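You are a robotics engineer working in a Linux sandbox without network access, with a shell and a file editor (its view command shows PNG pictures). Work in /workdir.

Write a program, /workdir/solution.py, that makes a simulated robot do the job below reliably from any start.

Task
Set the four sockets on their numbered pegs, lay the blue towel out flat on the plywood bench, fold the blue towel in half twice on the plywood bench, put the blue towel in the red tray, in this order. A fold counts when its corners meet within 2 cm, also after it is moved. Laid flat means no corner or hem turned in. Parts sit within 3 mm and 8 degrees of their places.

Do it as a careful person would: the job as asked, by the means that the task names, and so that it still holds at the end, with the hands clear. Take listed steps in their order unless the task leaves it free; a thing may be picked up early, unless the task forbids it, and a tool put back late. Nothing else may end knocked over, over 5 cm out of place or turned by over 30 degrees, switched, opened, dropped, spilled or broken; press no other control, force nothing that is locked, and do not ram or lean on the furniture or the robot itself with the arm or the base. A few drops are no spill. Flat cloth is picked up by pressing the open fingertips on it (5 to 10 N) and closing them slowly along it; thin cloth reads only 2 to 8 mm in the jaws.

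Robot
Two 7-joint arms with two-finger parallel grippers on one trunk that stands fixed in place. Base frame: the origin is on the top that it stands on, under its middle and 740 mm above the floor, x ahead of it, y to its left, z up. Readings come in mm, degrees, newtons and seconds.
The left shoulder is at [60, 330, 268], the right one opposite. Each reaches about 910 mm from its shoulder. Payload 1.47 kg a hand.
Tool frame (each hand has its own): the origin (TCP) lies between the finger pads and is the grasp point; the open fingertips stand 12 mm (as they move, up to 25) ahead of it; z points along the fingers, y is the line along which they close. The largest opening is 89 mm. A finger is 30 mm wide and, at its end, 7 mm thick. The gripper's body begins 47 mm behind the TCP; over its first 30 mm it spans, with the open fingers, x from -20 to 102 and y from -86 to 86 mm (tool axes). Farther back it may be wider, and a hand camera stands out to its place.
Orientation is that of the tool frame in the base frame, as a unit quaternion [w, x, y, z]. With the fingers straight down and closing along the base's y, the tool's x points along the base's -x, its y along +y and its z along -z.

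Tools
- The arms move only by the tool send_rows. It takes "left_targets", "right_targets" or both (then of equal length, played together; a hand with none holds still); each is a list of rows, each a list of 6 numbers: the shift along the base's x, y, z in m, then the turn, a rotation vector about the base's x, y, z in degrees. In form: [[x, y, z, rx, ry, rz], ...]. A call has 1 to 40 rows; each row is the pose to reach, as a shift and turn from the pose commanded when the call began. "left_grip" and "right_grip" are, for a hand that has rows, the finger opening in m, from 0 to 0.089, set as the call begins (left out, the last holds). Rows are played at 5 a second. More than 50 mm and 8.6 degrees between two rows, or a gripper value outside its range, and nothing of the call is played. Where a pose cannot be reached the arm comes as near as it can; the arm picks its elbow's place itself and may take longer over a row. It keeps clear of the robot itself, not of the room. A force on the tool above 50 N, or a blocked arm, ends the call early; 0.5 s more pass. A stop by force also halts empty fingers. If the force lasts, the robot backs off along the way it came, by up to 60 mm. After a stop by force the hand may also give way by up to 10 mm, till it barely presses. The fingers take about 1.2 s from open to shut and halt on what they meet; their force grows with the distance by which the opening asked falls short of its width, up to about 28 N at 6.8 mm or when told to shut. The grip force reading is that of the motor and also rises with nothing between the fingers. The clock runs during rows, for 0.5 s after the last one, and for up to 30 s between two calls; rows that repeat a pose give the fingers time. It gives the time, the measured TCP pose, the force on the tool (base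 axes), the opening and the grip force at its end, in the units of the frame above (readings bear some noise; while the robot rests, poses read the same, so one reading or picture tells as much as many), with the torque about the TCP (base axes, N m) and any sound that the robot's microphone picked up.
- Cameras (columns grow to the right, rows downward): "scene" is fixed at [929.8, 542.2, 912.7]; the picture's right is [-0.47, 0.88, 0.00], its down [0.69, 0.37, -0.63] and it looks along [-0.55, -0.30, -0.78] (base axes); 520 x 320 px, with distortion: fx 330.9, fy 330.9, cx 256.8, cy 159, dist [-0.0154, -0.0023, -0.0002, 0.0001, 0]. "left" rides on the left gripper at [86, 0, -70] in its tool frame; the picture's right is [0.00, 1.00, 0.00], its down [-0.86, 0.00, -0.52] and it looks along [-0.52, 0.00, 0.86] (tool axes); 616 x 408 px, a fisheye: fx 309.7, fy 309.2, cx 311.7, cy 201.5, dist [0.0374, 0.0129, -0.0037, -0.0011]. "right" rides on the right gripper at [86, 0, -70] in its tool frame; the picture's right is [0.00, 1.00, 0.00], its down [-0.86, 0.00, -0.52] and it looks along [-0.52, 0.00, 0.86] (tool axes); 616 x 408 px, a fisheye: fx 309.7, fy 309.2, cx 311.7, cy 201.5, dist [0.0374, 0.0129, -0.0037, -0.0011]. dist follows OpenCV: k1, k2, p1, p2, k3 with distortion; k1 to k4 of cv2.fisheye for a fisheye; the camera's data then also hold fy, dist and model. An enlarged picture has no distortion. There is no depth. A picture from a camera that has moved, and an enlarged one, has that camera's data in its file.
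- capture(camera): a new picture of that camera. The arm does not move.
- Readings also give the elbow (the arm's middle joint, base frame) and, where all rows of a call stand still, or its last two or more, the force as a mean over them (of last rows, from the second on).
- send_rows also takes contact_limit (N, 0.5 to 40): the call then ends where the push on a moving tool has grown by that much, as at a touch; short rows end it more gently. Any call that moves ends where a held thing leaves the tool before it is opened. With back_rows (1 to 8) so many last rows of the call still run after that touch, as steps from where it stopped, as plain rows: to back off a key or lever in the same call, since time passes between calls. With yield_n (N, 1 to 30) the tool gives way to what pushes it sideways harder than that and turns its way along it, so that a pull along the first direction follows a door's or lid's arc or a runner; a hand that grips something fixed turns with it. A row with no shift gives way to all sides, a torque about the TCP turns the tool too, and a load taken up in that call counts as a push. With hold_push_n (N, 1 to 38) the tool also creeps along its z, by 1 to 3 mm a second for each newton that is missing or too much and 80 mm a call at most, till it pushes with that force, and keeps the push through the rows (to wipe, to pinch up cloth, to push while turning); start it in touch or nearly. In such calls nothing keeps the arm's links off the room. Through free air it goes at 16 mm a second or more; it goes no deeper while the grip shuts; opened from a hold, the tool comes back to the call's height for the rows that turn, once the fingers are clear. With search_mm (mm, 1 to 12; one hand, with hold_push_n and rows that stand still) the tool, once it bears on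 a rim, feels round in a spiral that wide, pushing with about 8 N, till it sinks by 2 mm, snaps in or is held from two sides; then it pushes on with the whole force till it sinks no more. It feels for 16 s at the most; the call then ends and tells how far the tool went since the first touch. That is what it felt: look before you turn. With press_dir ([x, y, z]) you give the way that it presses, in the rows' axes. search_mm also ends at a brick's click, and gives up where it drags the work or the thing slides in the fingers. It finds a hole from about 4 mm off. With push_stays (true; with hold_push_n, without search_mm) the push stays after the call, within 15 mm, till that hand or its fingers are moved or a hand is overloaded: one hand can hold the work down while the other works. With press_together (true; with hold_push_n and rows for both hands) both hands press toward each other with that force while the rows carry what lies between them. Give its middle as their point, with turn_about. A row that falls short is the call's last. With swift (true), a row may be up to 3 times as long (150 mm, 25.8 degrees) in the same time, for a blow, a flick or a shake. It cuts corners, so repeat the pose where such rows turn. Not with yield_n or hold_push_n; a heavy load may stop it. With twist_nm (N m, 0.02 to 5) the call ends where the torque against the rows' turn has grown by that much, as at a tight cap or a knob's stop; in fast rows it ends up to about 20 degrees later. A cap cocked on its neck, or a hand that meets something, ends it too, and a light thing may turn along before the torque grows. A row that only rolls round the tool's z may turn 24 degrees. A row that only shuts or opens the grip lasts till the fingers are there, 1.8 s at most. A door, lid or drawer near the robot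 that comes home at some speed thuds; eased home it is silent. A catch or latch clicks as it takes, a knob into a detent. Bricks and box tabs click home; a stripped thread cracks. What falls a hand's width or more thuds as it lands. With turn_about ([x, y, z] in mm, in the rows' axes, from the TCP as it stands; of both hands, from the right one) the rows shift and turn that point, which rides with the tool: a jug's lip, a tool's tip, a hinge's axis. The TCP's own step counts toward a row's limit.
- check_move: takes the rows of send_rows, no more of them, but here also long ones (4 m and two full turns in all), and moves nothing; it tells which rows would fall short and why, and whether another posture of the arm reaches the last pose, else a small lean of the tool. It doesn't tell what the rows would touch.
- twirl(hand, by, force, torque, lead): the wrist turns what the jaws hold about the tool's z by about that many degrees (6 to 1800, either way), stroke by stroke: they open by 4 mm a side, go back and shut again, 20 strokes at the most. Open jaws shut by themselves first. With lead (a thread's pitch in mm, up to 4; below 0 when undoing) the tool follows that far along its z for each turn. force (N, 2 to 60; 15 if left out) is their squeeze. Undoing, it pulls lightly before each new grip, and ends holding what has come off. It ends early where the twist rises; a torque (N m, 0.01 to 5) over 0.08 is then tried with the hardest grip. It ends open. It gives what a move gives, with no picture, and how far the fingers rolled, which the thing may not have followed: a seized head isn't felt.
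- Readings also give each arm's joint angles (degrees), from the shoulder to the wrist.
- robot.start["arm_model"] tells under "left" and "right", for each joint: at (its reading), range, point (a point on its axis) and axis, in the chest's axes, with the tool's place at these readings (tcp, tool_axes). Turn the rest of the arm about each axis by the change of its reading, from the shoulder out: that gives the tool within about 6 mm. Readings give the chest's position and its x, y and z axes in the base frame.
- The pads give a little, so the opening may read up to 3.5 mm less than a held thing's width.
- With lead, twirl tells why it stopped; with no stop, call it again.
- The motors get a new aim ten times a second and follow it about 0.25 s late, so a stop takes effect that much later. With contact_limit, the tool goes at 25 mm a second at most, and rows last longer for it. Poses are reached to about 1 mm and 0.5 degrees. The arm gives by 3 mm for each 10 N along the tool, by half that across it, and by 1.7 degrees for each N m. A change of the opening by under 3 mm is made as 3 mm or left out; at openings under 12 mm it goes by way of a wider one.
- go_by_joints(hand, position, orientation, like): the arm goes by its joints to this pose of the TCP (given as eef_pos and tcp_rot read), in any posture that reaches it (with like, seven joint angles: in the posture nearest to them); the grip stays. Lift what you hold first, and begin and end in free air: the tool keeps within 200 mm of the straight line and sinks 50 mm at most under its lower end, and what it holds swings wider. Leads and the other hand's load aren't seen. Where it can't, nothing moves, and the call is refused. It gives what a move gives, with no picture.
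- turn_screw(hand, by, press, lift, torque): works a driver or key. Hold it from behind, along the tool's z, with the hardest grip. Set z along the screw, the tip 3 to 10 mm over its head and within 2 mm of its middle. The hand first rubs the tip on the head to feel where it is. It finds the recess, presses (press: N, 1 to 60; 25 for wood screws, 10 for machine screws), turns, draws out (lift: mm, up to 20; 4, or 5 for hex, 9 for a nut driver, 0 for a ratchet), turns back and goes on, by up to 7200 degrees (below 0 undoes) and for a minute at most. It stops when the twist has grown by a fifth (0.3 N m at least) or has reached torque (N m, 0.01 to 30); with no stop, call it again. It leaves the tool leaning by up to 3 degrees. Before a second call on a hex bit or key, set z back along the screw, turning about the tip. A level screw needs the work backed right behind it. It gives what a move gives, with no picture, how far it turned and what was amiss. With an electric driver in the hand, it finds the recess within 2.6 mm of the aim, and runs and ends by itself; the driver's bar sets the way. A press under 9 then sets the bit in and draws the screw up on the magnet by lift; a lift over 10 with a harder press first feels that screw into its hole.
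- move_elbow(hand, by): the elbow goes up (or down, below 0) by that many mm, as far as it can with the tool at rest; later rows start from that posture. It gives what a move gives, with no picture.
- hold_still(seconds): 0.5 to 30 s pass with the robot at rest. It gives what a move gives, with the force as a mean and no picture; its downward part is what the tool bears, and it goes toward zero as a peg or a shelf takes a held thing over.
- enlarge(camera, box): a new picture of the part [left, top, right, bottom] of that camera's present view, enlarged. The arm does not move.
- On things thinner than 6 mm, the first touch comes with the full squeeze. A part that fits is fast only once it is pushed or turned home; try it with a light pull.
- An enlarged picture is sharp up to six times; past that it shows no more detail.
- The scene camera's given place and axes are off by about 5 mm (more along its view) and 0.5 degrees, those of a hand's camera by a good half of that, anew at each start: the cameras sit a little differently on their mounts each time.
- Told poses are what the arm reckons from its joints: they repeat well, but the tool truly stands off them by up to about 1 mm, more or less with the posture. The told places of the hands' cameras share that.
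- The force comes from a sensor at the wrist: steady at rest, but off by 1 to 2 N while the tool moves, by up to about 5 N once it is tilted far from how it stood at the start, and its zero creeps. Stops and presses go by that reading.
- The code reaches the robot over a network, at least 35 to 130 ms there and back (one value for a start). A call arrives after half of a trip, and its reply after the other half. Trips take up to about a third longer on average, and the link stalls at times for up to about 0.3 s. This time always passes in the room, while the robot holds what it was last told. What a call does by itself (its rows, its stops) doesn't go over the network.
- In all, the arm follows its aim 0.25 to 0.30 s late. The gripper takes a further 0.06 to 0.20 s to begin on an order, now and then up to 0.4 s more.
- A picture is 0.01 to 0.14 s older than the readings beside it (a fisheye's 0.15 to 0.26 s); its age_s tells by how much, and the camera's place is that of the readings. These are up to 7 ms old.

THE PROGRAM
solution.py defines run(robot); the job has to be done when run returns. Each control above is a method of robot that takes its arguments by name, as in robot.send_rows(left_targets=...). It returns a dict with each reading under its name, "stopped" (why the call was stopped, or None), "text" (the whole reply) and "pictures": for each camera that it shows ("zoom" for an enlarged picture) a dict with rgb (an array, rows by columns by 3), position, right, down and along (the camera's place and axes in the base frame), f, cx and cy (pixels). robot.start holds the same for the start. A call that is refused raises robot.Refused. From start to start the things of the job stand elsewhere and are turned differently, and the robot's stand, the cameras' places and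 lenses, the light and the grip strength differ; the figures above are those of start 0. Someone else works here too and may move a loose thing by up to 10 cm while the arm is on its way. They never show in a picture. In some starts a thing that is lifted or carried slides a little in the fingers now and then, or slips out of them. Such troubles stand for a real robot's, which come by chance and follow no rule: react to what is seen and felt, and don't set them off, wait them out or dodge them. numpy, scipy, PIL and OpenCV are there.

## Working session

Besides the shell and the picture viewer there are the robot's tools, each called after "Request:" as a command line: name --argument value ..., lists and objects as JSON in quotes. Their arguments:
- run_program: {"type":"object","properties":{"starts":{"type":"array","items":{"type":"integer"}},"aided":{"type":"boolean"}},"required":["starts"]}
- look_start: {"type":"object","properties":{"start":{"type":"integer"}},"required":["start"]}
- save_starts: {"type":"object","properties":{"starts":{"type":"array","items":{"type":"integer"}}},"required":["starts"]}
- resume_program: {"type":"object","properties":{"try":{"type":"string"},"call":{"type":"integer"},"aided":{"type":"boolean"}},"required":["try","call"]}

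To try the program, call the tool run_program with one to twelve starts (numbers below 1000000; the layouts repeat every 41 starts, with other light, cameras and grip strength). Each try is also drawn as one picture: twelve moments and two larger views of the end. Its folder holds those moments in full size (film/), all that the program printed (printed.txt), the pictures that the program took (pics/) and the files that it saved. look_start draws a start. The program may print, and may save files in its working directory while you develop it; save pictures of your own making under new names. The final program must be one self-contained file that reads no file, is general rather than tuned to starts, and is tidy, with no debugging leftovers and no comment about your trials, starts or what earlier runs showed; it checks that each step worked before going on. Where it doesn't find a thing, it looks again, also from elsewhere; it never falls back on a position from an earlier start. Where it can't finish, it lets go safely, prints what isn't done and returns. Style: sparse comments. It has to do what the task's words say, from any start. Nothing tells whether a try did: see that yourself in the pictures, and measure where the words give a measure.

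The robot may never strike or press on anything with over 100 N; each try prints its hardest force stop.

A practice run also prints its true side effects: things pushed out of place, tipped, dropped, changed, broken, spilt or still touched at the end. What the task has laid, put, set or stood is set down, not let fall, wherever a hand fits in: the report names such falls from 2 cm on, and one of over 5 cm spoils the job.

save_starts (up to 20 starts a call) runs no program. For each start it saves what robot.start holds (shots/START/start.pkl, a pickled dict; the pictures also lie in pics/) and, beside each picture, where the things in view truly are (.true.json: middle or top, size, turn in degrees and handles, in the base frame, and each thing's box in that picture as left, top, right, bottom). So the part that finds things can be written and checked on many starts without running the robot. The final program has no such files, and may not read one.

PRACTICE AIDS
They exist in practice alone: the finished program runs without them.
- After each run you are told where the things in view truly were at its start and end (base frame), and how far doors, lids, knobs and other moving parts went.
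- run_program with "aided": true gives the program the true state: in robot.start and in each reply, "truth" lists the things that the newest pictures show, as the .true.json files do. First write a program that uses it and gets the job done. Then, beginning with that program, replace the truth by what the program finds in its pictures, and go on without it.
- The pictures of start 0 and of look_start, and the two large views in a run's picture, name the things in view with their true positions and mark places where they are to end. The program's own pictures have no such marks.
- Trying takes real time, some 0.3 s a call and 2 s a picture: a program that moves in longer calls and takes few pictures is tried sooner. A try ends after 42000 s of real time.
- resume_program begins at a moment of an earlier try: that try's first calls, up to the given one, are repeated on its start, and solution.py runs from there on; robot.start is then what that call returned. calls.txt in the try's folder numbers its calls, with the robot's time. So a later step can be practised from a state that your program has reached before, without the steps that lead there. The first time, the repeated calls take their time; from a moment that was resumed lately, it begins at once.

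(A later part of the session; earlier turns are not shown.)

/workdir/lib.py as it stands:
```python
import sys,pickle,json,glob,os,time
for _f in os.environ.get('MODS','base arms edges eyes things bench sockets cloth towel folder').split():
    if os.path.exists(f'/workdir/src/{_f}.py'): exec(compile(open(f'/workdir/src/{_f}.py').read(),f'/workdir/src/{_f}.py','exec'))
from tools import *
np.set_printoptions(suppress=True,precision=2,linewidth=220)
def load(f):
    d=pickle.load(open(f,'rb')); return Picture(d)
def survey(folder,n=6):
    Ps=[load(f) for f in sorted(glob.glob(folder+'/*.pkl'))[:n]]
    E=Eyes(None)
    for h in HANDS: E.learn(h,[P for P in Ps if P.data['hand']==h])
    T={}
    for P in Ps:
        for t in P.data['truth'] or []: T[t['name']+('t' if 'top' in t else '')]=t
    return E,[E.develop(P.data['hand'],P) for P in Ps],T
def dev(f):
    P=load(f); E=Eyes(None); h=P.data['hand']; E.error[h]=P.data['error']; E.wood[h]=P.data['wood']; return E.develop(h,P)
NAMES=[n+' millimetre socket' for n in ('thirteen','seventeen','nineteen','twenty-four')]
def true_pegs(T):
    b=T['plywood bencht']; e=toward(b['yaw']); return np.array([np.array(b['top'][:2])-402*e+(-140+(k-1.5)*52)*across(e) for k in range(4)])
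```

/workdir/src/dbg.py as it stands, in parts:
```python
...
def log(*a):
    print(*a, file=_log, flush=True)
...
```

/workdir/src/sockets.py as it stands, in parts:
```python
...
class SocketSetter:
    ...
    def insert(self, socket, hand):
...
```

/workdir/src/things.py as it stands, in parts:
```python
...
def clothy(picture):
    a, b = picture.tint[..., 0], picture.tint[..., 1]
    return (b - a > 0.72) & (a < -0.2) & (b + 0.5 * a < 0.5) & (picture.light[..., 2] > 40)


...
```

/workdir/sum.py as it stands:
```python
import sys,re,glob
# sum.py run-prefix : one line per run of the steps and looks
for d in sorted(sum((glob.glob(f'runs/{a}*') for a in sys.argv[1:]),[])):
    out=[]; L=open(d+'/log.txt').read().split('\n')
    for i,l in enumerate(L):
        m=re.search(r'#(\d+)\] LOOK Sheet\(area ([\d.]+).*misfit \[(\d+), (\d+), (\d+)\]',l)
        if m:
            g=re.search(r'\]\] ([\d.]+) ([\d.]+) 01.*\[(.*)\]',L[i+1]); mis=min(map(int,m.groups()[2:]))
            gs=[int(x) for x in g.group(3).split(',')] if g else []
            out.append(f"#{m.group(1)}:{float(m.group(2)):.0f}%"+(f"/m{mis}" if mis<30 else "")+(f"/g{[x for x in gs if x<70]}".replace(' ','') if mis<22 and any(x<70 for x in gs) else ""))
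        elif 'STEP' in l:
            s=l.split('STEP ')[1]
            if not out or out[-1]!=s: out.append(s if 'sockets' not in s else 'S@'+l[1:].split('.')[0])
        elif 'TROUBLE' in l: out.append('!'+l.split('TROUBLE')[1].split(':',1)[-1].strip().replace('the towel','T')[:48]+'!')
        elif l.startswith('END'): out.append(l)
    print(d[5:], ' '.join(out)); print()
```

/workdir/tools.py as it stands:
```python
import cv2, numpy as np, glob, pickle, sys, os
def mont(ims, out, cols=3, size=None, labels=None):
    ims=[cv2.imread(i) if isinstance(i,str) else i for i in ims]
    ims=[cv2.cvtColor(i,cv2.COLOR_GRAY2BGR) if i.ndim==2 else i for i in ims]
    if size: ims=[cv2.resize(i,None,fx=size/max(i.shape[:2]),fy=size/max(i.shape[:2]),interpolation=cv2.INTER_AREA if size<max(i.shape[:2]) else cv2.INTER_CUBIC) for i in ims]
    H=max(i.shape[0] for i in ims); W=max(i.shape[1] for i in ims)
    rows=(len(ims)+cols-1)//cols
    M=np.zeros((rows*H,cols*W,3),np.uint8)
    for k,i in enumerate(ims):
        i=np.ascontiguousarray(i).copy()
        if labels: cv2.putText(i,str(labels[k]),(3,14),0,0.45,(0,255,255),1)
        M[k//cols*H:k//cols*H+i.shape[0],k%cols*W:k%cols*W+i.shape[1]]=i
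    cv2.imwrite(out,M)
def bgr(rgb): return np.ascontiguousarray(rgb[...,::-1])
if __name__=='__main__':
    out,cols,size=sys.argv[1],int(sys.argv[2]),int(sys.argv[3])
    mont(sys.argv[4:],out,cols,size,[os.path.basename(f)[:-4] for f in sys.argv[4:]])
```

```bash
cd /workdir && cat src/folder.py src/cloth.py
```

```text
SIZES_FOLDED = ((LONG, SHORT), (SHORT, LONG / 2), (LONG / 2, SHORT / 2))


class TowelFolder:
    def __init__(self, worker):
        self.worker, self.arms, self.eyes, self.bench = worker, worker.arms, worker.eyes, worker.bench
        self.hands = ClothHands(worker)
        self.creases = []
        self.spreads = 0

    def do_all(self):
        self.begin()
        hand, mishaps = None, 0
        for _ in range(30):
            try:
                if hand:
                    self.gather(hand)
                if self.advance(self.look()):
                    return
                hand, mishaps = None, 0
            except Trouble:
                hand, mishaps = self.hands.keep_one(), mishaps + 1
                if not hand or mishaps % 3 == 0:
                    hand = self.hands.let_go()
                if mishaps > 8:
                    break
        raise Trouble("the towel is not " + ("laid out and folded", "folded twice", "in the tray")[len(self.creases)])

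    def advance(self, sheet):
        """Checks how the towel lies and takes the next step; a spoilt fold is undone. Tells whether all is done."""
        while self.creases and sheet.misfit(*SIZES_FOLDED[len(self.creases)]) > 16:
            self.creases.pop()
        if len(self.creases) == 2:
            if self.tray.gap(sheet.line).max() < 0:
                return True
            self.stow(sheet)
        elif self.creases or sheet.flat():
            self.fold(sheet)
        elif self.spreads < 4 and self.long_hems(sheet):
            self.spread(sheet)
        else:
            self.gather(*self.hands.take(self.first_holds(sheet)))
        return False

    def begin(self):
        bench, pictures = self.bench, self.worker.survey(VIEWS)
        bench.draw(pictures)
        if not bench.tray.any():
            raise Trouble("the tray was not found")
        self.tray = Tray(pictures, bench.grid.xy(np.argwhere(bench.tray).mean(0)[::-1]))
        self.hands.map_room(self.tray)
        cells = np.argwhere(bench.cloth)[:, ::-1]
        self.near = bench.grid.xy(cells.mean(0)) if len(cells) else self.hands.centre
        self.axis = toward(90)

    def overhead(self, xy, z):
        arms, free, options = self.arms, [hand for hand in HANDS if hand not in self.hands.holding], []
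        for hand, yaw, pitch in itertools.product(free, range(-180, 180, 15), (16, 30, 44)):
            back = 63 + (pitch - 16) * (z + 70) / 55
            p = pitched(xy - back * toward(yaw), z, arms.easy_yaw(hand, xy, yaw), pitch)
            cost = arms.strain(hand, p) + 6 * (toward(yaw) @ self.axis) ** 2 + dist(arms.aim[hand][:2], xy) / 400
            if cost < math.inf:
                options.append((cost + (pitch - 16) / 3, hand, p))
        for afresh in (False, True):
            for _, hand, p in sorted(options, key=lambda o: o[0])[:10]:
                if other(hand) in free:
                    self.worker.park(other(hand))
                if afresh or arms.astray(hand):
                    self.worker.park(hand)
                way = [arms.here(hand, z=max(arms.aim[hand][2], TRAVEL)), p]
                if arms.possible({hand: way}):
                    arms.move(hand, *way, grip=OPEN)
                    return self.eyes.look(hand)
        raise Trouble("there is no view of the towel")

    def look(self):
        pictures, xy = [], self.near
        for _ in range(4):
            pictures.append(self.overhead(xy, 400 - 70 * len(self.creases)))
            sheet = Sheet(self.bench, pictures, self.near)
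            self.near, self.axis = sheet.middle, sheet.axis
            if not len(sheet.hidden):
                break
            xy = (sheet.middle + sheet.hidden[len(sheet.hidden) // 2]) / 2
        return sheet

    def lay(self, shape, drag, sides, onward, last=7):
        end, angle, n = self.hands.lay(shape, drag, sides, onward, last)
        self.near, self.axis = end - np.mean([t for _, t in shape]) * n, toward(angle)
        return n

    def first_holds(self, sheet):
        """Well inside the outline, since a pinch at a tucked edge would crease it for good."""
        hands, middle = self.hands, sheet.line.mean(0)
        radius = np.clip(250 * (sheet.area / LONG / SHORT - 0.3), 0, 130)
        places = [(max(0, 45 - sheet.depth(xy)) / 2 + abs(dist(xy, middle) - radius) / 10
                   + min(hands.awkward(hand, xy) for hand in HANDS) / 4 + hands.cramped(xy, 60), xy)
                  for xy in Grid(middle, 160, 16).points()[..., :2].reshape(-1, 2) if sheet.depth(xy) > 12]
        for (cost, xy), turn in itertools.product(sorted(places, key=lambda p: p[0])[:12], (0, 45, -45, 90)):
            yield from hands.singles(HANDS, Spot.anywhere(xy, heading(sheet.axis) + turn), cost + abs(turn) / 90)

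    def gather(self, hand):
        """From one hold by way of two opposite corners to a long hem."""
        hands = self.hands
        self.creases, self.spreads = [], 0
        for _ in range(4):
            hands.catch(hand)
            hands.level(hand)
            if hands.holding[hand].corner and hands.tauten(520) > 480:
                break
            hands.release([hand])
            hand = other(hand)
        else:
            raise Trouble("no two corners were found")

        def onward(place):
            return hands.awkward(other(hand), place(-110 * self.worker.side(hand), 110))

        half = hands.line()[2] / 2
        self.take_peak(other(hand), self.lay([(half + 25, -15), (120, 220), (-120, 220), (-half - 25, -15)], 50, (1, -1), onward))

    def take_peak(self, hand, n):
        """The towel lies doubled along the held diagonal. This hand goes on to the far end of the other's long hem."""
        hands, middle = self.hands, self.hands.line()[0]
        kept = tips_of(self.arms.aim[other(hand)])[:2]
        hands.release([hand])
        guess = middle + 110 * unit(middle - kept) - 150 * n
        sheet = Sheet(self.bench, [self.overhead(guess + 30 * n, 260)], guess, half=300, step=1.0)
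        hems = [hem for hem in sheet.hems(10, 48) if 320 < dist(hem.tip.xy, kept) < 470
                and (middle - hem.tip.xy) @ n > 70 and hem.tip.inward @ n > 0.4]
        hem = max(hems, key=lambda hem: hem.along @ unit(kept - middle), default=None)
        if hem is None:
            raise Trouble("the corner does not lie open")
        hands.take(hands.singles([hand], Spot.on_corner(sheet, hem.tip)))
        self.lay_open(hem, True)

    def long_hems(self, sheet):
        """Cost, hem and two holds for each long hem with a sound corner. A hold keeps well off a doubled corner."""
        hems, options = sheet.hems(13, 56), []
        for hem in hems if sheet.area > 0.5 * LONG * SHORT else ():
            twin = next((h for h in hems if h.along @ hem.along < -0.95 and dist(h.tip.xy, hem.place(LONG - 5, 0)) < 30), None)
            if twin:
                cost = (hem.tip.flaw + twin.tip.flaw + abs(dist(hem.tip.xy, twin.tip.xy) - LONG)) / 3
                options.append((cost, hem, Spot.on_corner(sheet, hem.tip), Spot.on_corner(sheet, twin.tip)))
            elif hem.tip.flaw < 10 and 330 < hem.free < 475:
                far = Spot.on_hem(sheet, hem, min(LONG - 100, hem.free - 50))
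                options.append((hem.tip.flaw / 3 + 15 + (LONG - hem.free) / 40, hem, Spot.on_corner(sheet, hem.tip), far))
        return options

    def spread(self, sheet):
        """Lays the towel out from near the two ends of a long hem."""
        hands, ways = self.hands, self.long_hems(sheet)
        self.spreads += 1
        grips = hands.take((cost + more / 2, grips) for cost, _, *spots in ways for more, grips in hands.pairings(*spots))
        hem, far = next((hem, far) for _, hem, _, far in ways if any(far is spot for _, spot in grips.values()))
        self.lay_open(hem, far.corner)

    def lay_open(self, hem, neatly):
        """The held hem leads, so that it is not turned over."""
        hands = self.hands
        side = -np.sign(across(toward(hands.line()[1])) @ hem.inside)
        hands.hoist(310, 440)

        def onward(place):
            return hands.awkward_pair(place(0, -25), place(0, 250)) + hands.awkward_pair(place(190, 235), place(-190, 235)) / 4

        n = self.lay([(225, -35), (225, 262), (-225, 262), (-225, -35)], 70, [side], onward, 26 if neatly else 7)
        hands.unpinch(n) if neatly else hands.release(HANDS)

    def side_spot(self, sheet, ends, inward, inset, closing, opening=PINCH, share=0.5):
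        """Inside the side between these corners."""
        def update(seen):
            a, b = (seen.tip_near(xy, 16).xy for xy in tips)
            return seen.nearest(a + share * (b - a)) + inset * inward

        tips = [sheet.tip_near(xy, 30).xy for xy in ends]
        return Spot(update(sheet), heading(inward) + closing, heading(inward), update, opening)

    def fold(self, sheet):
        """Lifts the towel by the line across its middle and lays the two halves down together."""
        hands, sides = self.hands, sheet.corners().reshape(2, 2, 2)
        length, width = SIZES_FOLDED[len(self.creases)]
        d = unit((sides[1] - sides[0]).mean(0))
        spots = []
        for ends, inward in zip(sides, (d, -d)):
            closed = self.creases and self.creases[0] @ inward < 0
            spots.append(self.side_spot(sheet, ends, inward, 11 if closed else 19, 90))
            spots[-1].layers = 1 + len(self.creases)
        grips = hands.take(hands.pairings(*spots))
        hang, half = length / 2 - 12, width / 2
        hands.hoist(hang + 35, width - 20)

        def onward(place):
            if self.creases:
                return np.minimum(*(hands.awkward(self.tray_hand(), place(s * half, hang / 2)) for s in (1, -1)))
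            return hands.awkward_pair(place(0, 5), place(0, 200)) + hands.awkward(self.tray_hand(), place(0, 20)) / 2

        n = self.lay([(half, -10), (half, hang), (-half, hang), (-half, -10)], 40, (1, -1), onward, 8 + 4 * len(self.creases))
        leftward = grips["left"][1].xy - grips["right"][1].xy
        self.creases = [np.sign(crease @ leftward) * self.axis for crease in self.creases] + [n]
        hands.release(HANDS)

    def find_tray(self):
        tray = Tray([self.overhead(self.tray.middle, 380)], self.tray.middle)
        if tray.sure and max(dist(tray.middle, self.tray.middle), 2 * abs(wrap(tray.yaw - self.tray.yaw, 180))) > 10:
            self.tray = tray
            self.hands.map_room(tray)

    def tray_hand(self):
        return min(HANDS, key=lambda hand: self.hands.awkward(hand, self.tray.middle))

    def stow(self, sheet):
        """Takes the packet by one end and draws it down into the tray."""
        self.find_tray()
        arms, hands, hand = self.arms, self.hands, self.tray_hand()
        corners = sheet.corners()
        ends = corners[np.argsort(corners @ self.creases[0])[2:]]
        inward = unit(corners.mean(0) - ends.mean(0))
        spot, hang = self.side_spot(sheet, ends, inward, BITE - SCOOP / 2, 0, SCOOP), LONG / 2 - BITE + 8

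        def ways(p):
            """Cost, direction and way points of laying it along the tray, the held end leading."""
            options = []
            for n in (toward(self.tray.yaw), -toward(self.tray.yaw)):
                yaw = arms.easy_yaw(hand, self.tray.middle, p[3] + heading(n) - heading(-inward))
                down = [hands.aloft(hand, self.tray.middle + (60 - back) * n, z + 6, yaw) for back, z in hands.descent(hang, 40)]
                options.append((max(hands.toil(hand, q, 30) for q in down + [shifted(down[-1], 44 * n)]), n, down))
            return sorted(options, key=lambda o: o[0])

        hands.take((cost + ways(p)[0][0], {hand: (p, spot)}) for cost, p in hands.pinches(hand, spot))
        p = arms.aim[hand]
        for cost, n, down in ways(p):
            over = [raised(shifted(p, 30 * inward), 100), raised(shifted(p, 120 * inward), hang + 65), raised(down[0], 40)]
            if cost < math.inf and arms.possible({hand: over + down}):
                arms.move(hand, *over, speed=130)
                arms.wait(1)
                hands.check_hold()
                arms.move(hand, *down, speed=100)
                hands.smooth_out(hand, n)
                self.near, self.axis, self.creases[0] = self.tray.middle, n, n
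                return
        raise Trouble("the tray is out of reach")
LONG, SHORT = 450.0, 292.0
TRAY = np.array([310.0, 240.0])


class Tip:
    """A corner of an outline, from the stretch of outline round it."""

    def __init__(self, line, index):
        self.xy = line[index]
        self.ways = [line.take(index + sense * np.arange(240), 0, mode="wrap") for sense in (1, -1)]
        arms = [way[4:31] for way in self.ways]
        self.sides = [unit(arm[-8:].mean(0) - arm[:8].mean(0)) for arm in arms]
        self.inward = unit(self.sides[0] + self.sides[1])
        self.angle = (heading(self.sides[1]) - heading(self.sides[0])) % 360
        self.flaw = abs(self.angle - 90) / 4 + max(
            np.abs((arm - self.xy) @ across(side)).max() for arm, side in zip(arms, self.sides))


class Hem:
    """One side of a square corner, as far as it is seen to run straight."""

    def __init__(self, tip, side):
        self.tip, self.way = tip, tip.ways[side]
        k = 25
        while k < 228 and unit(self.way[k + 10] - self.way[k]) @ unit(self.way[k] - tip.xy) > 0.87:
            k += 1
        self.along, self.free = unit(self.way[k] - tip.xy), dist(self.way[k + 3], tip.xy)
        self.inside = across(self.along) * (1 - 2 * side)

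    def place(self, along, inside):
        return self.tip.xy + along * self.along + inside * self.inside

    def spot(self, along):
        """Just inside the hem, this far from the corner."""
        return self.way[np.argmin(abs((self.way[:int(self.free / 2) + 8] - self.tip.xy) @ self.along - along))] + 16 * self.inside


class Sheet:
    """The towel's outline as seen from above, counter-clockwise in steps of 2 mm."""

    def __init__(self, bench, pictures, near, z=2.0, half=480, step=2.0):
        grid = Grid(near, half, step)
        points = grid.points(z)
        blue, best = np.zeros(grid.shape, np.float32), np.zeros(grid.shape)
        for picture in pictures:
            cloth = clothy(picture)
            clear = (cloth | woody(picture) | dyed(picture, 0)).astype(np.uint8)
            clear = cv2.morphologyEx(clear, cv2.MORPH_CLOSE, np.ones((7, 7)))
            clear[:235 if picture.model == "fisheye" else None] = 1
            weight = (picture.sample(points, clear.astype(np.float32)) > 0.99) / np.linalg.norm(points - picture.pos, axis=2)
            blue = np.where(weight > best, picture.sample(points, cloth.astype(np.float32)), blue)
            best = np.maximum(best, weight)
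        mask = (blue > 0.5) & ~bench.lookup(bench.wall, points)
        mask = cv2.morphologyEx(mask.astype(np.uint8), cv2.MORPH_CLOSE, np.ones((3, 3)))
        contours = cv2.findContours(mask, cv2.RETR_EXTERNAL, cv2.CHAIN_APPROX_NONE)[0]
        contours = [c for c in contours if cv2.contourArea(c) * step ** 2 > 1200 and bench.lookup(bench.top, grid.xy(c)).any()]
        if not contours:
            raise Trouble("the towel is not in sight")
        contour = max(contours, key=cv2.contourArea)[::-1, 0]
        hidden = cv2.dilate((best == 0).astype(np.uint8), np.ones((5, 5)), borderValue=1)[contour[:, 1], contour[:, 0]]
        self.hidden = grid.xy(contour[hidden > 0])
        line = ndimage.gaussian_filter1d(grid.xy(contour), 1.0, axis=0, mode="wrap")
        line = np.r_[line, line[:1]]
        run = np.r_[0, np.cumsum(np.linalg.norm(np.diff(line, axis=0), axis=1))]
        self.line = np.column_stack([np.interp(np.arange(0, run[-1], 2), run, v) for v in line.T])
        self.polygon = self.line.astype(np.float32)
        self.area = cv2.contourArea(self.polygon)
        box = cv2.boxPoints(cv2.minAreaRect(self.polygon)).astype(float)
        self.box = box if dist(box[0], box[1]) > dist(box[1], box[2]) else np.roll(box, 1, 0)
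        self.middle, self.axis = box.mean(0), unit(self.box[1] - self.box[0])

        a, b = (np.roll(self.line, k, 0) - self.line for k in (-14, 14))
        angles = (np.arctan2(b[:, 1], b[:, 0]) - np.arctan2(a[:, 1], a[:, 0])) % (2 * math.pi)
        sharp = (angles == ndimage.minimum_filter1d(angles, 21, mode="wrap")) & (angles < 2.45)
        self.tips = [Tip(self.line, i) for i in np.flatnonzero(sharp)]

    def depth(self, xy):
        """How far inside the outline a point lies."""
        return cv2.pointPolygonTest(self.polygon, (float(xy[0]), float(xy[1])), True)

    def nearest(self, xy):
        return self.line[np.argmin(np.linalg.norm(self.line - xy, axis=1))]

    def tip_near(self, xy, within):
        tip = min(self.tips, key=lambda t: dist(t.xy, xy), default=None)
        if tip is None or dist(tip.xy, xy) > within:
            raise Trouble("the towel does not lie as expected")
        return tip

    def slide(self, seen, xy):
        """By how much the outline round xy lies elsewhere in a later view."""
        points, tree = self.line[np.linalg.norm(self.line - xy, axis=1) < 70], spatial.cKDTree(seen.line)
        shift = np.zeros(2)
        for _ in range(40):
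            gaps, nearest = tree.query(points + shift)
            shift += np.average(seen.line[nearest] - points - shift, 0, 1 / (8 + gaps))
        if np.median(gaps) > 4 or np.linalg.norm(shift) > 30:
            raise Trouble("the towel does not lie as expected")
        return shift

    def hems(self, flaw, free):
        """Those that run from sound, plainly seen corners."""
        tips = [tip for tip in self.tips if tip.flaw < flaw and all(dist(tip.xy, xy) > 10 for xy in self.hidden)]
        return [hem for hem in (Hem(tip, side) for tip in tips for side in (0, 1)) if hem.free > free]

    def corners(self):
        """The points of the outline that reach farthest into the corners of its box."""
        ways = [unit(unit(c - self.box[i - 1]) + unit(c - self.box[i - 3])) for i, c in enumerate(self.box)]
        return np.array([self.line[np.argmax(self.line @ way)] for way in ways])

    def frame(self, length, width):
        """The corners of the rectangle of this size that fits best, minding stray corners little."""
        seen, weights = self.corners() @ [1, 1j], np.ones(4)
        ideal = (np.array([-1, 1, 1, -1]) * length + 1j * np.array([-1, -1, 1, 1]) * width) / 2
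        for _ in range(20):
            shape = ideal - np.average(ideal, weights=weights)
            turn = (weights * seen * shape.conj()).sum()
            fit = np.average(seen, weights=weights) + shape * turn / abs(turn)
            weights = 1 / (abs(fit - seen) + 4)
        return np.column_stack([fit.real, fit.imag])

    def misfit(self, length, width):
        """By how much the outline departs from a rectangle of this size."""
        frame = self.frame(length, width)
        local = (self.line - frame.mean(0)) @ np.array([unit(frame[1] - frame[0]), unit(frame[3] - frame[0])]).T
        rim = (abs(local) - [length / 2, width / 2]).max(1)
        return float(max(np.linalg.norm(frame - self.corners(), axis=1).max(), abs(rim).max()))

    def flat(self):
        """Whether it has the towel's full size, with no corner cut off."""
        return self.misfit(LONG, SHORT) < 12 and self.area > 0.955 * LONG * SHORT


class Sight:
    """The line of sight to a hanging corner, and the slopes of its two edges."""

    def __init__(self, picture, mask, tip):
        self.eye, self.ray = picture.pos, unit(tip - picture.pos)
        self.right = at(unit(across(self.ray)), 0)
        self.up = np.cross(self.ray, self.right)
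        angles = np.radians(np.arange(-80, 81, 2))
        ring = tip + 22 * (np.outer(np.sin(angles), self.right) + np.outer(np.cos(angles), self.up))
        covered = angles[picture.sample(ring[None], mask)[0] > 0]
        self.slopes = covered[[0, -1]] if len(covered) else np.zeros(2)

    def short(self, tip):
        """Seen edge on, a corner ends too soon."""
        return (self.eye - tip) @ self.up

    def misfit(self, tip):
        short = self.short(tip)
        return [(self.eye - tip) @ self.right / (2 + max(0, short) / 3), short / (9 if short > 0 else 1.5)]


def low_points(picture, near):
    """The lowest points of the towel that hangs near this place, seen from a little below."""
    blue = cv2.GaussianBlur(picture.tint @ np.float32([-1, 1]), (0, 0), 1)
    dark = -np.log((cv2.GaussianBlur(picture.light[..., 0], (0, 0), 0.7) + 3) / 100)
    likely = (blue + 0.4 * dark > 0.65) & (blue > 0.6)
    likely[240:, abs(np.arange(picture.w) - picture.c[0]) > 95] = False
    core = ndimage.binary_opening(likely & (blue > 0.8), np.ones((3, 3)))
    mask = ndimage.binary_dilation(core, iterations=60, mask=likely).astype(np.uint8)
    upright = Grid((0, picture.pos[2] + 135), (180, 130), 1).points()
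    points = at(near, 0) + upright[..., :1] * at(across(unit(picture.pos[:2] - near)), 0) + upright[..., 1:2] * UP
    labels = ndimage.label(picture.sample(points, mask))[0]
    body = labels == 1 + np.argmax(np.bincount(labels.ravel(), minlength=2)[1:])
    if body.sum() < 500 or body[0].any():
        return []
    bottom = np.where(body.any(0), body.argmax(0), 999)
    lows, count = ndimage.label((bottom == ndimage.minimum_filter1d(bottom, 31)) & (bottom < bottom.min() + 35))
    columns = [int(np.median(np.flatnonzero(lows == k + 1))) for k in range(count)]
    return [Sight(picture, mask, points[bottom[u], u]) for u in sorted(columns, key=lambda u: bottom[u])[:3]]


class Tail:
    """The square corner that best explains some sights: its tip, a point just inside it and the heading of its plane."""

    def __init__(self, views, near):
        def fit(sights):
            def misfit(tip):
                return np.r_[np.ravel([s.misfit(tip) for s in sights]), (tip[:2] - near[:2]) / 80]

            return optimize.least_squares(misfit, near, loss="soft_l1"), sights

        found, sights = min(map(fit, itertools.product(*views)), key=lambda f: f[0].cost + f[0].x[2] / 15)
        self.tip, self.doubt = found.x, found.cost
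        tilts = range(-40, 41, 8)
        guesses = np.array(list(itertools.product(range(0, 180, 5), tilts, tilts, (29, 37, 45))))
        turns, half = Rotation.from_euler("ZXY", guesses[:, :3], degrees=True), np.radians(guesses[:, 3])
        hems = np.array([turns.apply(np.c_[side * np.sin(half), 0 * half, np.cos(half)]) for side in (1, -1)])
        cost = (((guesses[:, 1:] - [0, 0, 45]) / [15, 15, 8]) ** 2).sum(1)
        for s in sights:
            slopes = np.sort(np.arctan2(hems @ s.right, hems @ s.up), axis=0).T
            errors = slopes - (s.slopes if s.short(self.tip) < 6 else slopes.mean(1, keepdims=True))
            cost += 3 * np.log1p((errors / 0.2) ** 2).sum(1)
        best = np.argmin(cost)
        self.plane, self.hold = guesses[best, 0], self.tip + 19 * unit(hems[:, best].sum(0))
        self.guess, self.cost = guesses[best], cost[best]


class Tray:
    """The rectangle that best parts red from plywood."""

    def __init__(self, pictures, near):
        grid = Grid(near, 360, 3)
        red = sum(p.sample(grid.points(24), dyed(p, 0).astype(np.float32) - woody(p)) for p in pictures)
        offsets = Grid((0, 0), 225, 3).points()[..., :2]
        best = -math.inf
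        for yaw in range(0, 180, 2):
            self.middle, self.yaw = np.zeros(2), yaw
            gap = self.gap(offsets)
            score = cv2.filter2D(red, -1, -np.sign(gap) * np.where(abs(gap) < 20, 1, 0.2 * (gap < 0)))
            if score.max() > best:
                best, found = score.max(), (grid.xy(np.unravel_index(score.argmax(), score.shape)[::-1]), yaw)
        self.middle, self.yaw = found
        self.sure = best > 1500

    def gap(self, xy):
        """How far outside the rim these points lie."""
        e = toward(self.yaw)
        return (abs((xy - self.middle) @ np.array([e, across(e)]).T) - TRAY / 2).max(-1)
```

```bash
cd /workdir && python3 sum.py 087
```

```text
087_start0 S@120 #26:28% gather catch take_peak unpinch #36:46% gather catch take_peak unpinch #50:98%/m19 spread unpinch !end late! END 514.7

087_start1 S@116 #26:24% gather catch take_peak unpinch #36:46% gather catch take_peak unpinch #52:43% gather catch take_peak unpinch !end late! END 644.2

087_start12 S@157 #28:26% gather catch take_peak !the corner does not lie open! !the corner does not lie open! gather catch take_peak !the corner does not lie open! !the corner does not lie open! gather catch take_peak !the corner does not lie open! !the corner does not lie open! #51:52% gather catch take_peak unpinch !end late! END 609.5

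087_start13 S@127 #29:25% gather catch take_peak unpinch #39:97%/m15 spread unpinch #42:99%/m14 spread unpinch #45:95%/m28 spread unpinch #48:98%/m12 fold !end late! END 500.6

087_start17 S@109 #26:24% gather catch take_peak unpinch #44:97%/m22 spread !T slipped! gather catch take_peak !T slipped! !T slipped! gather catch take_peak !T slipped! !T slipped! !end late! END 538.6

087_start2 S@113 #26:26% gather catch take_peak unpinch #36:43% gather catch take_peak unpinch #47:38% gather catch take_peak !T slipped! !T slipped! gather catch take_peak unpinch !end late! END 703.9

087_start21 S@117 #26:25% gather catch take_peak !the corner does not lie open! !the corner does not lie open! gather catch take_peak !there is no room for T! !there is no room for T! gather catch take_peak unpinch #51:96%/m16 spread unpinch !end late! END 540.8

087_start26 S@104 #26:24% gather catch take_peak unpinch #42:46% gather catch take_peak unpinch #52:44% gather catch take_peak unpinch !end late! END 626.4

087_start3 S@140 #30:25% gather catch take_peak unpinch #43:96%/m16 spread unpinch #46:96%/m18 spread unpinch #49:97%/m19 spread unpinch !end late! END 524.3

087_start38 S@136 #29:26% gather catch take_peak unpinch #42:96%/m21 spread !T slipped! gather catch take_peak !there is no room for T! !there is no room for T! gather catch take_peak !there is no room for T! !there is no room for T! !end late! END 524.2

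087_start6 !socket 24! END 524.1

087_start7 S@166 #28:25% gather catch take_peak unpinch #41:96%/m22 spread !T is out of reach! !T is out of reach! #42:95%/m21 spread !T slipped! gather catch take_peak !the corner does not lie open! !the corner does not lie open! !end late! END 520.5
```

```bash
cd /workdir && cat looks.py sum.py; H=260 python3 looks.py 4 087_0:36,50 087_1:36,52 087_2:36,47 087_26:42,52
```

```text
import sys,re,os
from lib import *
# looks.py run... : top-down rectified views at every LOOK
ims=[];lab=[]
for d in sys.argv[2:]:
    d,_,sel=d.partition(':'); d=d if d.startswith('runs') else 'runs/'+d.replace('_','_start')
    for n in (sel.split(',') if sel else re.findall(r'#(\d+)\] LOOK',open(d+'/log.txt').read())):
        P=dev(glob.glob(f'{d}/{int(n):03d}_*.pkl')[0]); t=[t for t in P.data['truth'] or [] if 'towel' in t['name']]
        m=np.argwhere(clothy(P)[:240]&(P.light[:240,:,2]>70))[:,::-1]
        c=np.mean(t[0]['own_corners'],0)[:2] if t else P.on_plane(np.median(m,0),0)[:2]
        H=float(os.environ.get('H',310)); G=Grid(c,H,H/248); im=bgr(P.sample(G.points(2),P.rgb))
        for k,q in enumerate(t[0]['own_corners'] if t else []):
            u=G.cells(q).round().astype(int); cv2.circle(im,tuple(u.tolist()),3,(0,255,255),1)
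        im=np.ascontiguousarray(im[::-1])
        for k,q in enumerate(t[0]['own_corners'] if t else []):
            u=G.cells(q).round().astype(int); cv2.putText(im,str(k),(int(u[0])+6,int(im.shape[0]-u[1])),0,0.6,(0,255,255),1)
        ims.append(im); lab.append(d.split('_start')[1]+' #'+n)
cols=int(sys.argv[1]); mont(ims,'tmp/m.png',cols,min(400,1600//cols),lab)
import sys,re,glob
# sum.py run-prefix : one line per run of the steps and looks
for d in sorted(sum((glob.glob(f'runs/{a}*') for a in sys.argv[1:]),[])):
    out=[]; L=open(d+'/log.txt').read().split('\n')
    for i,l in enumerate(L):
        m=re.search(r'#(\d+)\] LOOK Sheet\(area ([\d.]+).*misfit \[(\d+), (\d+), (\d+)\]',l)
        if m:
            g=re.search(r'\]\] ([\d.]+) ([\d.]+) 01.*\[(.*)\]',L[i+1]); mis=min(map(int,m.groups()[2:]))
            gs=[int(x) for x in g.group(3).split(',')] if g else []
            out.append(f"#{m.group(1)}:{float(m.group(2)):.0f}%"+(f"/m{mis}" if mis<30 else "")+(f"/g{[x for x in gs if x<70]}".replace(' ','') if mis<22 and any(x<70 for x in gs) else ""))
        elif 'STEP' in l:
            s=l.split('STEP ')[1]
            if not out or out[-1]!=s: out.append(s if 'sockets' not in s else 'S@'+l[1:].split('.')[0])
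        elif 'TROUBLE' in l: out.append('!'+l.split('TROUBLE')[1].split(':',1)[-1].strip().replace('the towel','T')[:48]+'!')
        elif l.startswith('END'): out.append(l)
    print(d[5:], ' '.join(out)); print()
```

View /workdir/tmp/m.png

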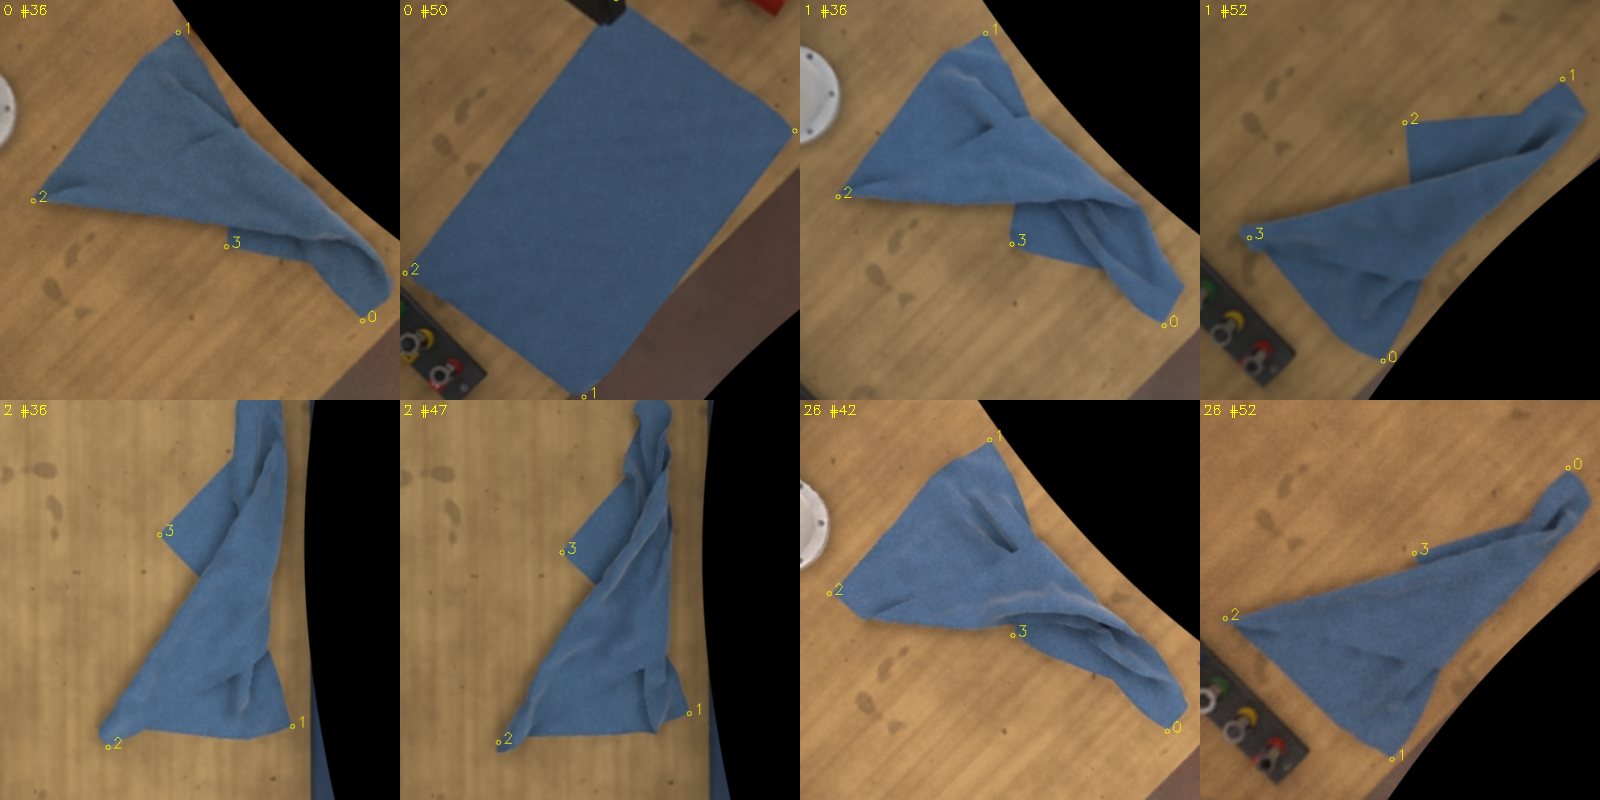

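```bash
cd /workdir && cat z.sh lg.sh; cat src/dbg2.py; ls runs/087_start0/pics | grep zoom; G="STEP|HANG|LOOK|TAIL|tauten" TAIL=80 W=220 ./lg.sh runs/087_start0
```

```text
#!/bin/bash
# z.sh cols size : zooms of the newest run
cd /workdir; d=${3:-$(ls -d runs/* | tail -1)}; ./lg.sh $d; python3 tools.py tmp/m.png $1 $2 $(ls $d/pics/*zoom.png) ${LAST:+$(ls $d/pics/*.png | tail -1)}
#!/bin/bash
# compact log of the newest (or given) run
cd /workdir; d=${1:-$(ls -d runs/* | tail -1)}
grep -v "^s towel" $d/log.txt | sed -E 's/HALT stopped in row [0-9]+ \((left|right) hand\): the force on the tool changed.*\{.contact_limit.: [0-9.]+\}/TOUCH/; s/ q \[.*//; s/, .press_dir.: \[0, 0, -1\]//; s/01,23,03,12,02,13://; s/ +/ /g' | grep -E "${G:-.}" | uniq | cut -c1-${W:-170} | tail -${TAIL:-40}
def gaps(A, tag=""):
    if not truth(A, "towel"): return
    C = corners(A); log(tag, "T", C.astype(int).tolist(), truth(A, "towel")[0]["lies_open"], truth(A, "towel")[0]["top_z"], "01,23,03,12,02,13:", [round(dist(C[i], C[j])) for i, j in ((0, 1), (2, 3), (0, 3), (1, 2), (0, 2), (1, 3))])
_f0 = _fmt
def _fmt(v):
    if isinstance(v, Tip): return f"Tip({v.xy.round()} a{v.angle:.0f} f{v.flaw:.0f})"
    if isinstance(v, Sheet): return f"Sheet(area {v.area / 1314:.1f} box {dist(*v.box[:2]):.0f}x{dist(*v.box[1:3]):.0f} hid {len(v.hidden)} {' '.join(_fmt(t)[3:] for t in v.tips)})"
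    if isinstance(v, Hem): return f"Hem({v.tip.xy.round()} {heading(v.along):.0f} free {v.free:.0f})"
    if isinstance(v, Tray): return f"Tray({v.middle.round()} {v.yaw} {v.sure})"
    return _f0(v)
_look = TowelFolder.look
def _look2(self):
    s = _look(self); log(f"[{self.arms.now['t']} #{_n[0]}] LOOK", _fmt(s), "misfit", [round(s.misfit(*d)) for d in ((450, 292), (292, 225), (225, 146))]); gaps(self.arms); return s
TowelFolder.look = _look2
_tray = Tray.__init__
def _tray2(self, *a):
    _tray(self, *a); log("TRAY", _fmt(self), [(t["top"], t["yaw"]) for t in truth(_A[0], "tray") if "top" in t])
Tray.__init__ = _tray2
SNAP = [True]
def _snapper(cls, name, z=80):
    f = cls.__dict__[name]
    def g(self, *a, **k):
        r = f(self, *a, **k)
        if SNAP[0]: snap(self.arms, (*self.centre, z), 380)
        return r
    setattr(cls, name, g)
trace(ClothHands, "lay", "take", "hoist", args=False); trace(Arms, "unwind")
_ov = TowelFolder.overhead
def _ov2(self, xy, z):
    r = _ov(self, xy, z)
    if z == 260: log(f"[{self.arms.now['t']} #{_n[0]} cpu0] peek"); gaps(self.arms, "   PEEK")
    return r
TowelFolder.overhead = _ov2
import os
def start_towel(robot):
    W = Worker(robot); B = W.bench; F = TowelFolder(W)
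    for h in HANDS: W.arms.withdraw(h, 120)
    W.arms.note(robot.capture(camera="scene"))
    b = [t for t in W.arms.now["truth"] if "bench" in t["name"]][0]; e = toward(b["yaw"])
    cam = robot.capture(camera="scene")["pictures"]["scene"]["position"]
    name = "/workdir/tmp/state_%d_%d_%d.pkl" % tuple(cam)
    B.rail = Rail(np.array(b["top"][:2]) - 402 * e - 140 * across(e), b["yaw"] + 90)
    B.sockets = {k: Socket(k, at(B.rail.peg(k), 12)) for k in range(4)}
    if os.path.exists(name):
        bench, eyes, lens, tray = pickle.load(open(name, "rb"))
        B.__dict__.update(bench); W.eyes.error, W.eyes.wood = eyes; W.eyes.lens = {h: Picture(d) for h, d in lens.items()}
        F.tray = Tray.__new__(Tray); F.tray.__dict__.update(tray); F.hands.map_room(F.tray)
        C = corners(W.arms)[:, :2]; F.near, F.axis = C.mean(0), toward(90)
        return F
    F.begin()
    pickle.dump(({k: v for k, v in B.__dict__.items() if isinstance(v, np.ndarray)}, (W.eyes.error, W.eyes.wood), {h: p.data for h, p in W.eyes.lens.items()}, F.tray.__dict__), open(name, "wb"))
    return F
def raw(A, hand, half=45, point=None):
    rot = A.rot(hand); q = rot.inv().apply((tips_of(A.aim[hand]) if point is None else point) - A.pos(hand)) - CAMERA_AT
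    c = CAMERA_AXES @ q; r = math.hypot(*c[:2]); uv = c[:2] / r * math.atan2(r, c[2]) * 312 + [310, 202]; k = min(200, max(52, half * 310 / np.linalg.norm(q)))
    uv = np.clip(uv, k, [616 - k, 408 - k])
    if A.moving: A.wait(0.5)
    A.note(A.robot.enlarge(camera=hand, box=[int(v) for v in (uv[0] - k, uv[1] - k, uv[0] + k, uv[1] + k)]))
def quick(robot):
    W = Worker(robot); H = ClothHands(W); return W.arms, H
023_zoom.json
023_zoom.png
030_zoom.json
030_zoom.png
040_zoom.json
040_zoom.png
047_zoom.json
047_zoom.png
055_zoom.json
055_zoom.png
064_zoom.json
064_zoom.png
071_zoom.json
071_zoom.png
076_zoom.json
076_zoom.png
086_zoom.json
086_zoom.png
093_zoom.json
093_zoom.png
098_zoom.json
098_zoom.png
107_zoom.json
107_zoom.png
114_zoom.json
114_zoom.png
217_zoom.json
217_zoom.png
332_zoom.json
332_zoom.png
371_zoom.json
371_zoom.png
[120.9 #19] STEP sockets done
[143.7 #26] LOOK Sheet(area 27.6 box 248x213 hid 0 ([499. 68.] a123 f18) ([566. 200.] a82 f8) ([425. 234.] a117 f13) ([288. 63.] a100 f5)) misfit [189, 106, 80]
[152.1 #27] STEP gather
[152.1 #27] STEP catch
 TAIL [[346, -51, 381], [309, -22, 423]] hold z 668.0
[183.5 #30] STEP catch
 TAIL [[278, 4, 347], [267, -18, 419]] hold z 858.0
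[218.6 #33 cpu0.0] tauten -> 520.00
[230.3 #33] STEP take_peak
[262.1 #35 cpu0.0] tauten -> 414.32
 HANG T [[312, -152, 347], [432, 251, 284], [412, 229, 73], [375, 51, 173]] 0.15 347.0 [425, 207, 275, 213, 480, 236]
[273.7 #35] STEP unpinch
[288.5 #36] LOOK Sheet(area 45.8 box 445x281 hid 0 ([573. 65.] a88 f9) ([610. 98.] a93 f11) ([334. 433.] a90 f2) ([150. 220.] a58 f12) ([405. 157.] a157 f33)) misfit [162, 134, 149]
[303.9 #37] STEP gather
[303.9 #37] STEP catch
 TAIL [[365, 15, 389], [271, 65, 474]] hold z 668.0
[334.5 #40] STEP catch
 TAIL [[291, 65, 347], [285, 28, 421]] hold z 858.0
 TAIL [[262, 45, 346], [283, 16, 420]] hold z 858.0
[387.7 #46 cpu0.0] tauten -> 520.00
[399.0 #46] STEP take_peak
[439.0 #48 cpu0.0] tauten -> 407.41
 HANG T [[318, 410, 350], [498, 50, 280], [458, -5, 44], [323, 412, 54]] 0.11 350.0 [409, 438, 296, 246, 534, 461]
[449.6 #48] STEP unpinch
[467.3 #50] LOOK Sheet(area 97.7 box 459x290 hid 0 ([626. 113.] a92 f5) ([399. 281.] a93 f5) ([128. -70.] a87 f5) ([ 345. -228.] a104 f11)) misfit [19, 93, 137]
[467.3 #50] STEP spread
[496.6 #52 cpu0.0] tauten -> 395.31
 HANG T [[462, 258, 72], [163, -67, 40], [130, -61, 305], [401, 267, 288]] 0.17 325.0 [443, 426, 225, 267, 516, 479]
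[507.1 #52] STEP unpinch
```

```bash
cd /workdir && f=""; for s in 0 1 2 26 3 13; do f="$f $(ls runs/087_start$s/pics/*zoom.png | awk -F/ '{n=$NF+0; if (n>170) print}' | head -2)"; done; python3 tools.py tmp/m.png 4 400 $f
```

```text
(no output)
```

View /workdir/tmp/m.png

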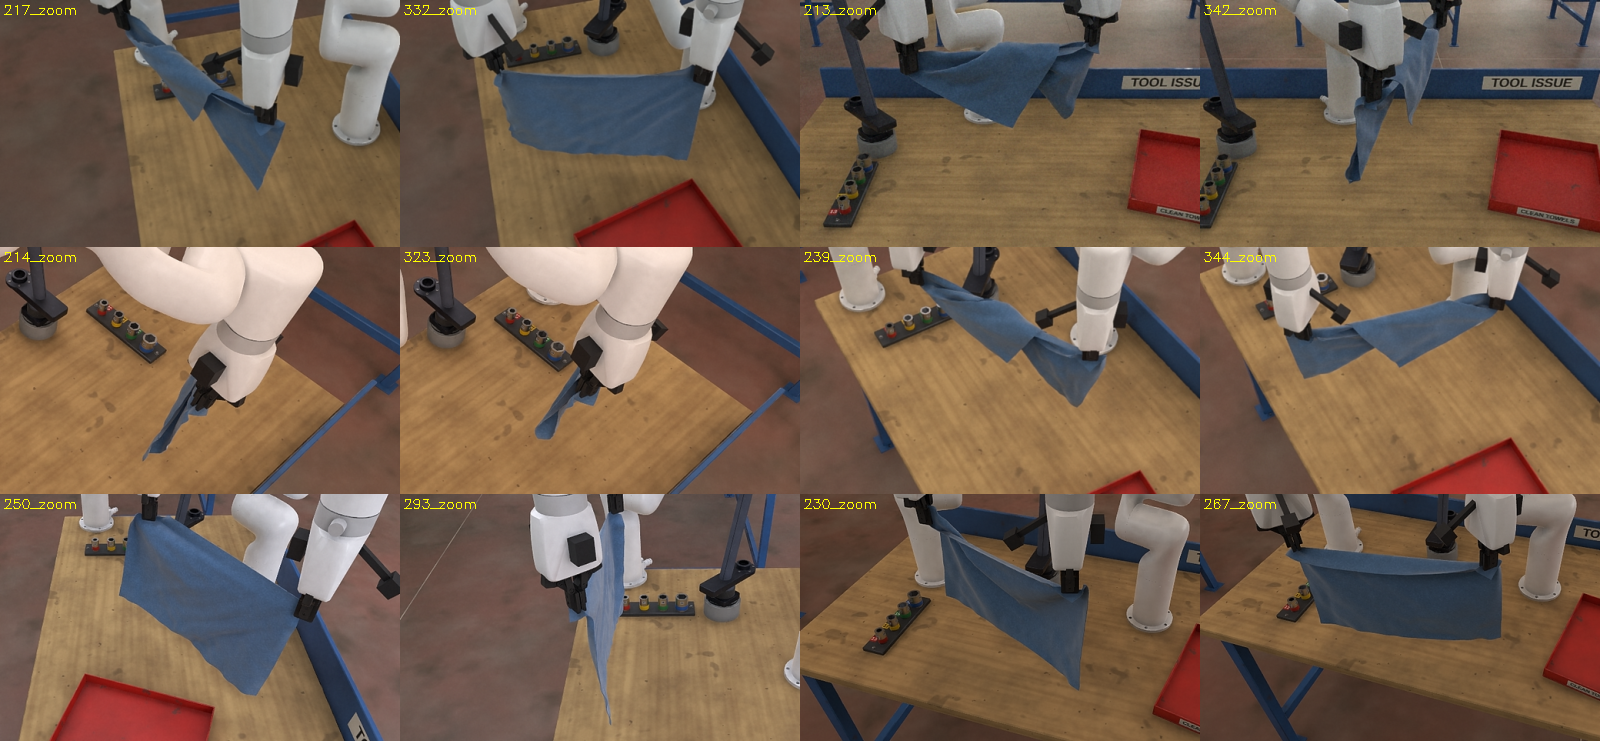

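```bash
cd /workdir && cat tmp/pk.py; cat > tmp/lay.py <<'E'
import sys,re,glob,numpy as np
rows=[]
for d in sorted(glob.glob('runs/087*')):
    L=open(d+'/log.txt').read().split('\n')
    for i,l in enumerate(L):
        if '] peek' in l:
            n=int(re.search(r'#(\d+)',l).group(1)); C=np.array(eval(re.search(r'T (\[\[.*\]\])',L[i+1]).group(1)),float)
            res=None
            for m in L[i+2:]:
                if 'TROUBLE' in m or 'peek' in m: break
                if 'HANG' in m:
                    H=np.array(eval(re.search(r'T (\[\[.*\]\])',m).group(1)),float); o=np.argsort(-H[:,2]); k,p=o[:2]
                    res=(k,p,np.linalg.norm(H[o[2]]-H[o[3]])); break
            if res is None: print(d[5:],n,'-'); continue
            k,p,g=res; a,b=C[k,:2],C[(k+2)%4,:2]; e=(b-a)/np.linalg.norm(b-a); f=np.array([-e[1],e[0]])
            q=(p+2)%4
            print(d[5:],n,'GOOD' if g>380 else 'bad ',int(g),'pinched',int((b-C[p,:2])@e),abs(int((C[p,:2]-a)@f)),'other',int((C[q,:2]-a)@e),abs(int((C[q,:2]-a)@f)),'diag',int(np.linalg.norm(b-a)))
E
python3 tmp/lay.py
```

```text
import sys,re,os; sys.path.insert(0,'/workdir')
from lib import *
# pk.py cols run[:n,n] ... : peeks, top-down, with true corners
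ims=[];lab=[]; H=float(os.environ.get('H',200)); N=int(os.environ.get('N',99))
for spec in sys.argv[2:]:
    d,_,sel=spec.partition(':'); d='runs/'+d.replace('_','_start')
    for n in (sel.split(',') if sel else re.findall(r'#(\d+) cpu[\d.]+\] peek',open(d+'/log.txt').read())[:N]):
        P=dev(glob.glob(f'{d}/{int(n):03d}_*.pkl')[0]); t=[t for t in P.data['truth'] or [] if 'towel' in t['name']]
        G=Grid(P.data['tcp'][:2],H,H/160); im=bgr(P.sample(G.points(2),P.rgb))
        im=np.ascontiguousarray(im[::-1])
        for k,q in enumerate(t[0]['own_corners'] if t else []):
            u=G.cells(q).round().astype(int); u=(int(u[0]),int(im.shape[0]-u[1])); cv2.circle(im,u,3,(0,255,255),1); cv2.putText(im,f"{k} z{q[2]:.0f}",(u[0]+6,u[1]),0,0.5,(0,255,255),1)
        ims.append(im); lab.append(d.split('_start')[1]+' #'+n)
cols=int(sys.argv[1]); mont(ims,'tmp/m.png',cols,1600//cols,lab)
087_start0 34 bad  207 pinched 150 120 other 179 167 diag 521
087_start0 47 GOOD 438 pinched 137 195 other 140 207 diag 522
087_start1 34 bad  198 pinched 165 155 other 185 194 diag 547
087_start1 50 bad  228 pinched 146 183 other 156 208 diag 511
087_start1 63 bad  290 pinched 84 171 other 244 0 diag 446
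087_start12 39 -
087_start12 43 -
087_start12 50 -
087_start12 65 GOOD 434 pinched 131 157 other 132 123 diag 472
087_start13 37 GOOD 445 pinched 155 175 other 148 159 diag 528
087_start17 42 GOOD 437 pinched 156 199 other 138 167 diag 537
087_start17 50 -
087_start17 55 -
087_start2 34 bad  256 pinched 162 172 other 170 200 diag 538
087_start2 45 bad  216 pinched 163 125 other 155 144 diag 537
087_start2 58 -
087_start2 63 bad  211 pinched 167 192 other 150 210 diag 531
087_start21 37 -
087_start21 41 bad  221 pinched 163 110 other 147 162 diag 506
087_start21 49 GOOD 443 pinched 189 203 other 207 107 diag 516
087_start26 40 bad  199 pinched 168 151 other 193 153 diag 530
087_start26 50 bad  240 pinched 171 191 other 165 200 diag 540
087_start26 63 bad  242 pinched 167 186 other 155 209 diag 528
087_start3 41 GOOD 438 pinched 148 180 other 238 97 diag 542
087_start38 40 GOOD 449 pinched 182 229 other 153 182 diag 541
087_start38 54 bad  254 pinched -78 212 other -149 205 diag 231
087_start38 59 bad  241 pinched 131 215 other 102 234 diag 463
087_start7 39 GOOD 443 pinched 165 184 other 169 149 diag 543
087_start7 53 -
```

```bash
cd /workdir && cat > tmp/pk2.py <<'E'
import sys,re,os; sys.path.insert(0,'/workdir')
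from lib import *
ims=[];lab=[]
for spec in sys.argv[2:]:
    d,_,sel=spec.partition(':'); d='runs/'+d.replace('_','_start')
    for n in sel.split(','):
        P=dev(glob.glob(f'{d}/{int(n):03d}_*.pkl')[0])
        m=clothy(P); g=P.rgb.astype(np.float32).sum(2); g=g/np.median(g[m])
        im=np.clip((g-0.8)/0.35*255,0,255).astype(np.uint8); im=np.dstack([im]*3); im[~m]=bgr(P.rgb)[~m]//2
        ims.append(np.ascontiguousarray(im[:300])); lab.append(d.split('_start')[1]+' #'+n)
cols=int(sys.argv[1]); mont(ims,'tmp/m.png',cols,1600//cols,lab)
E
python3 tmp/pk2.py 3 087_0:34 087_1:34,50 087_2:34 087_26:40,50 087_0:47 087_13:37 087_17:42 087_3:41 087_38:40 087_7:39
```

```text
(no output)
```

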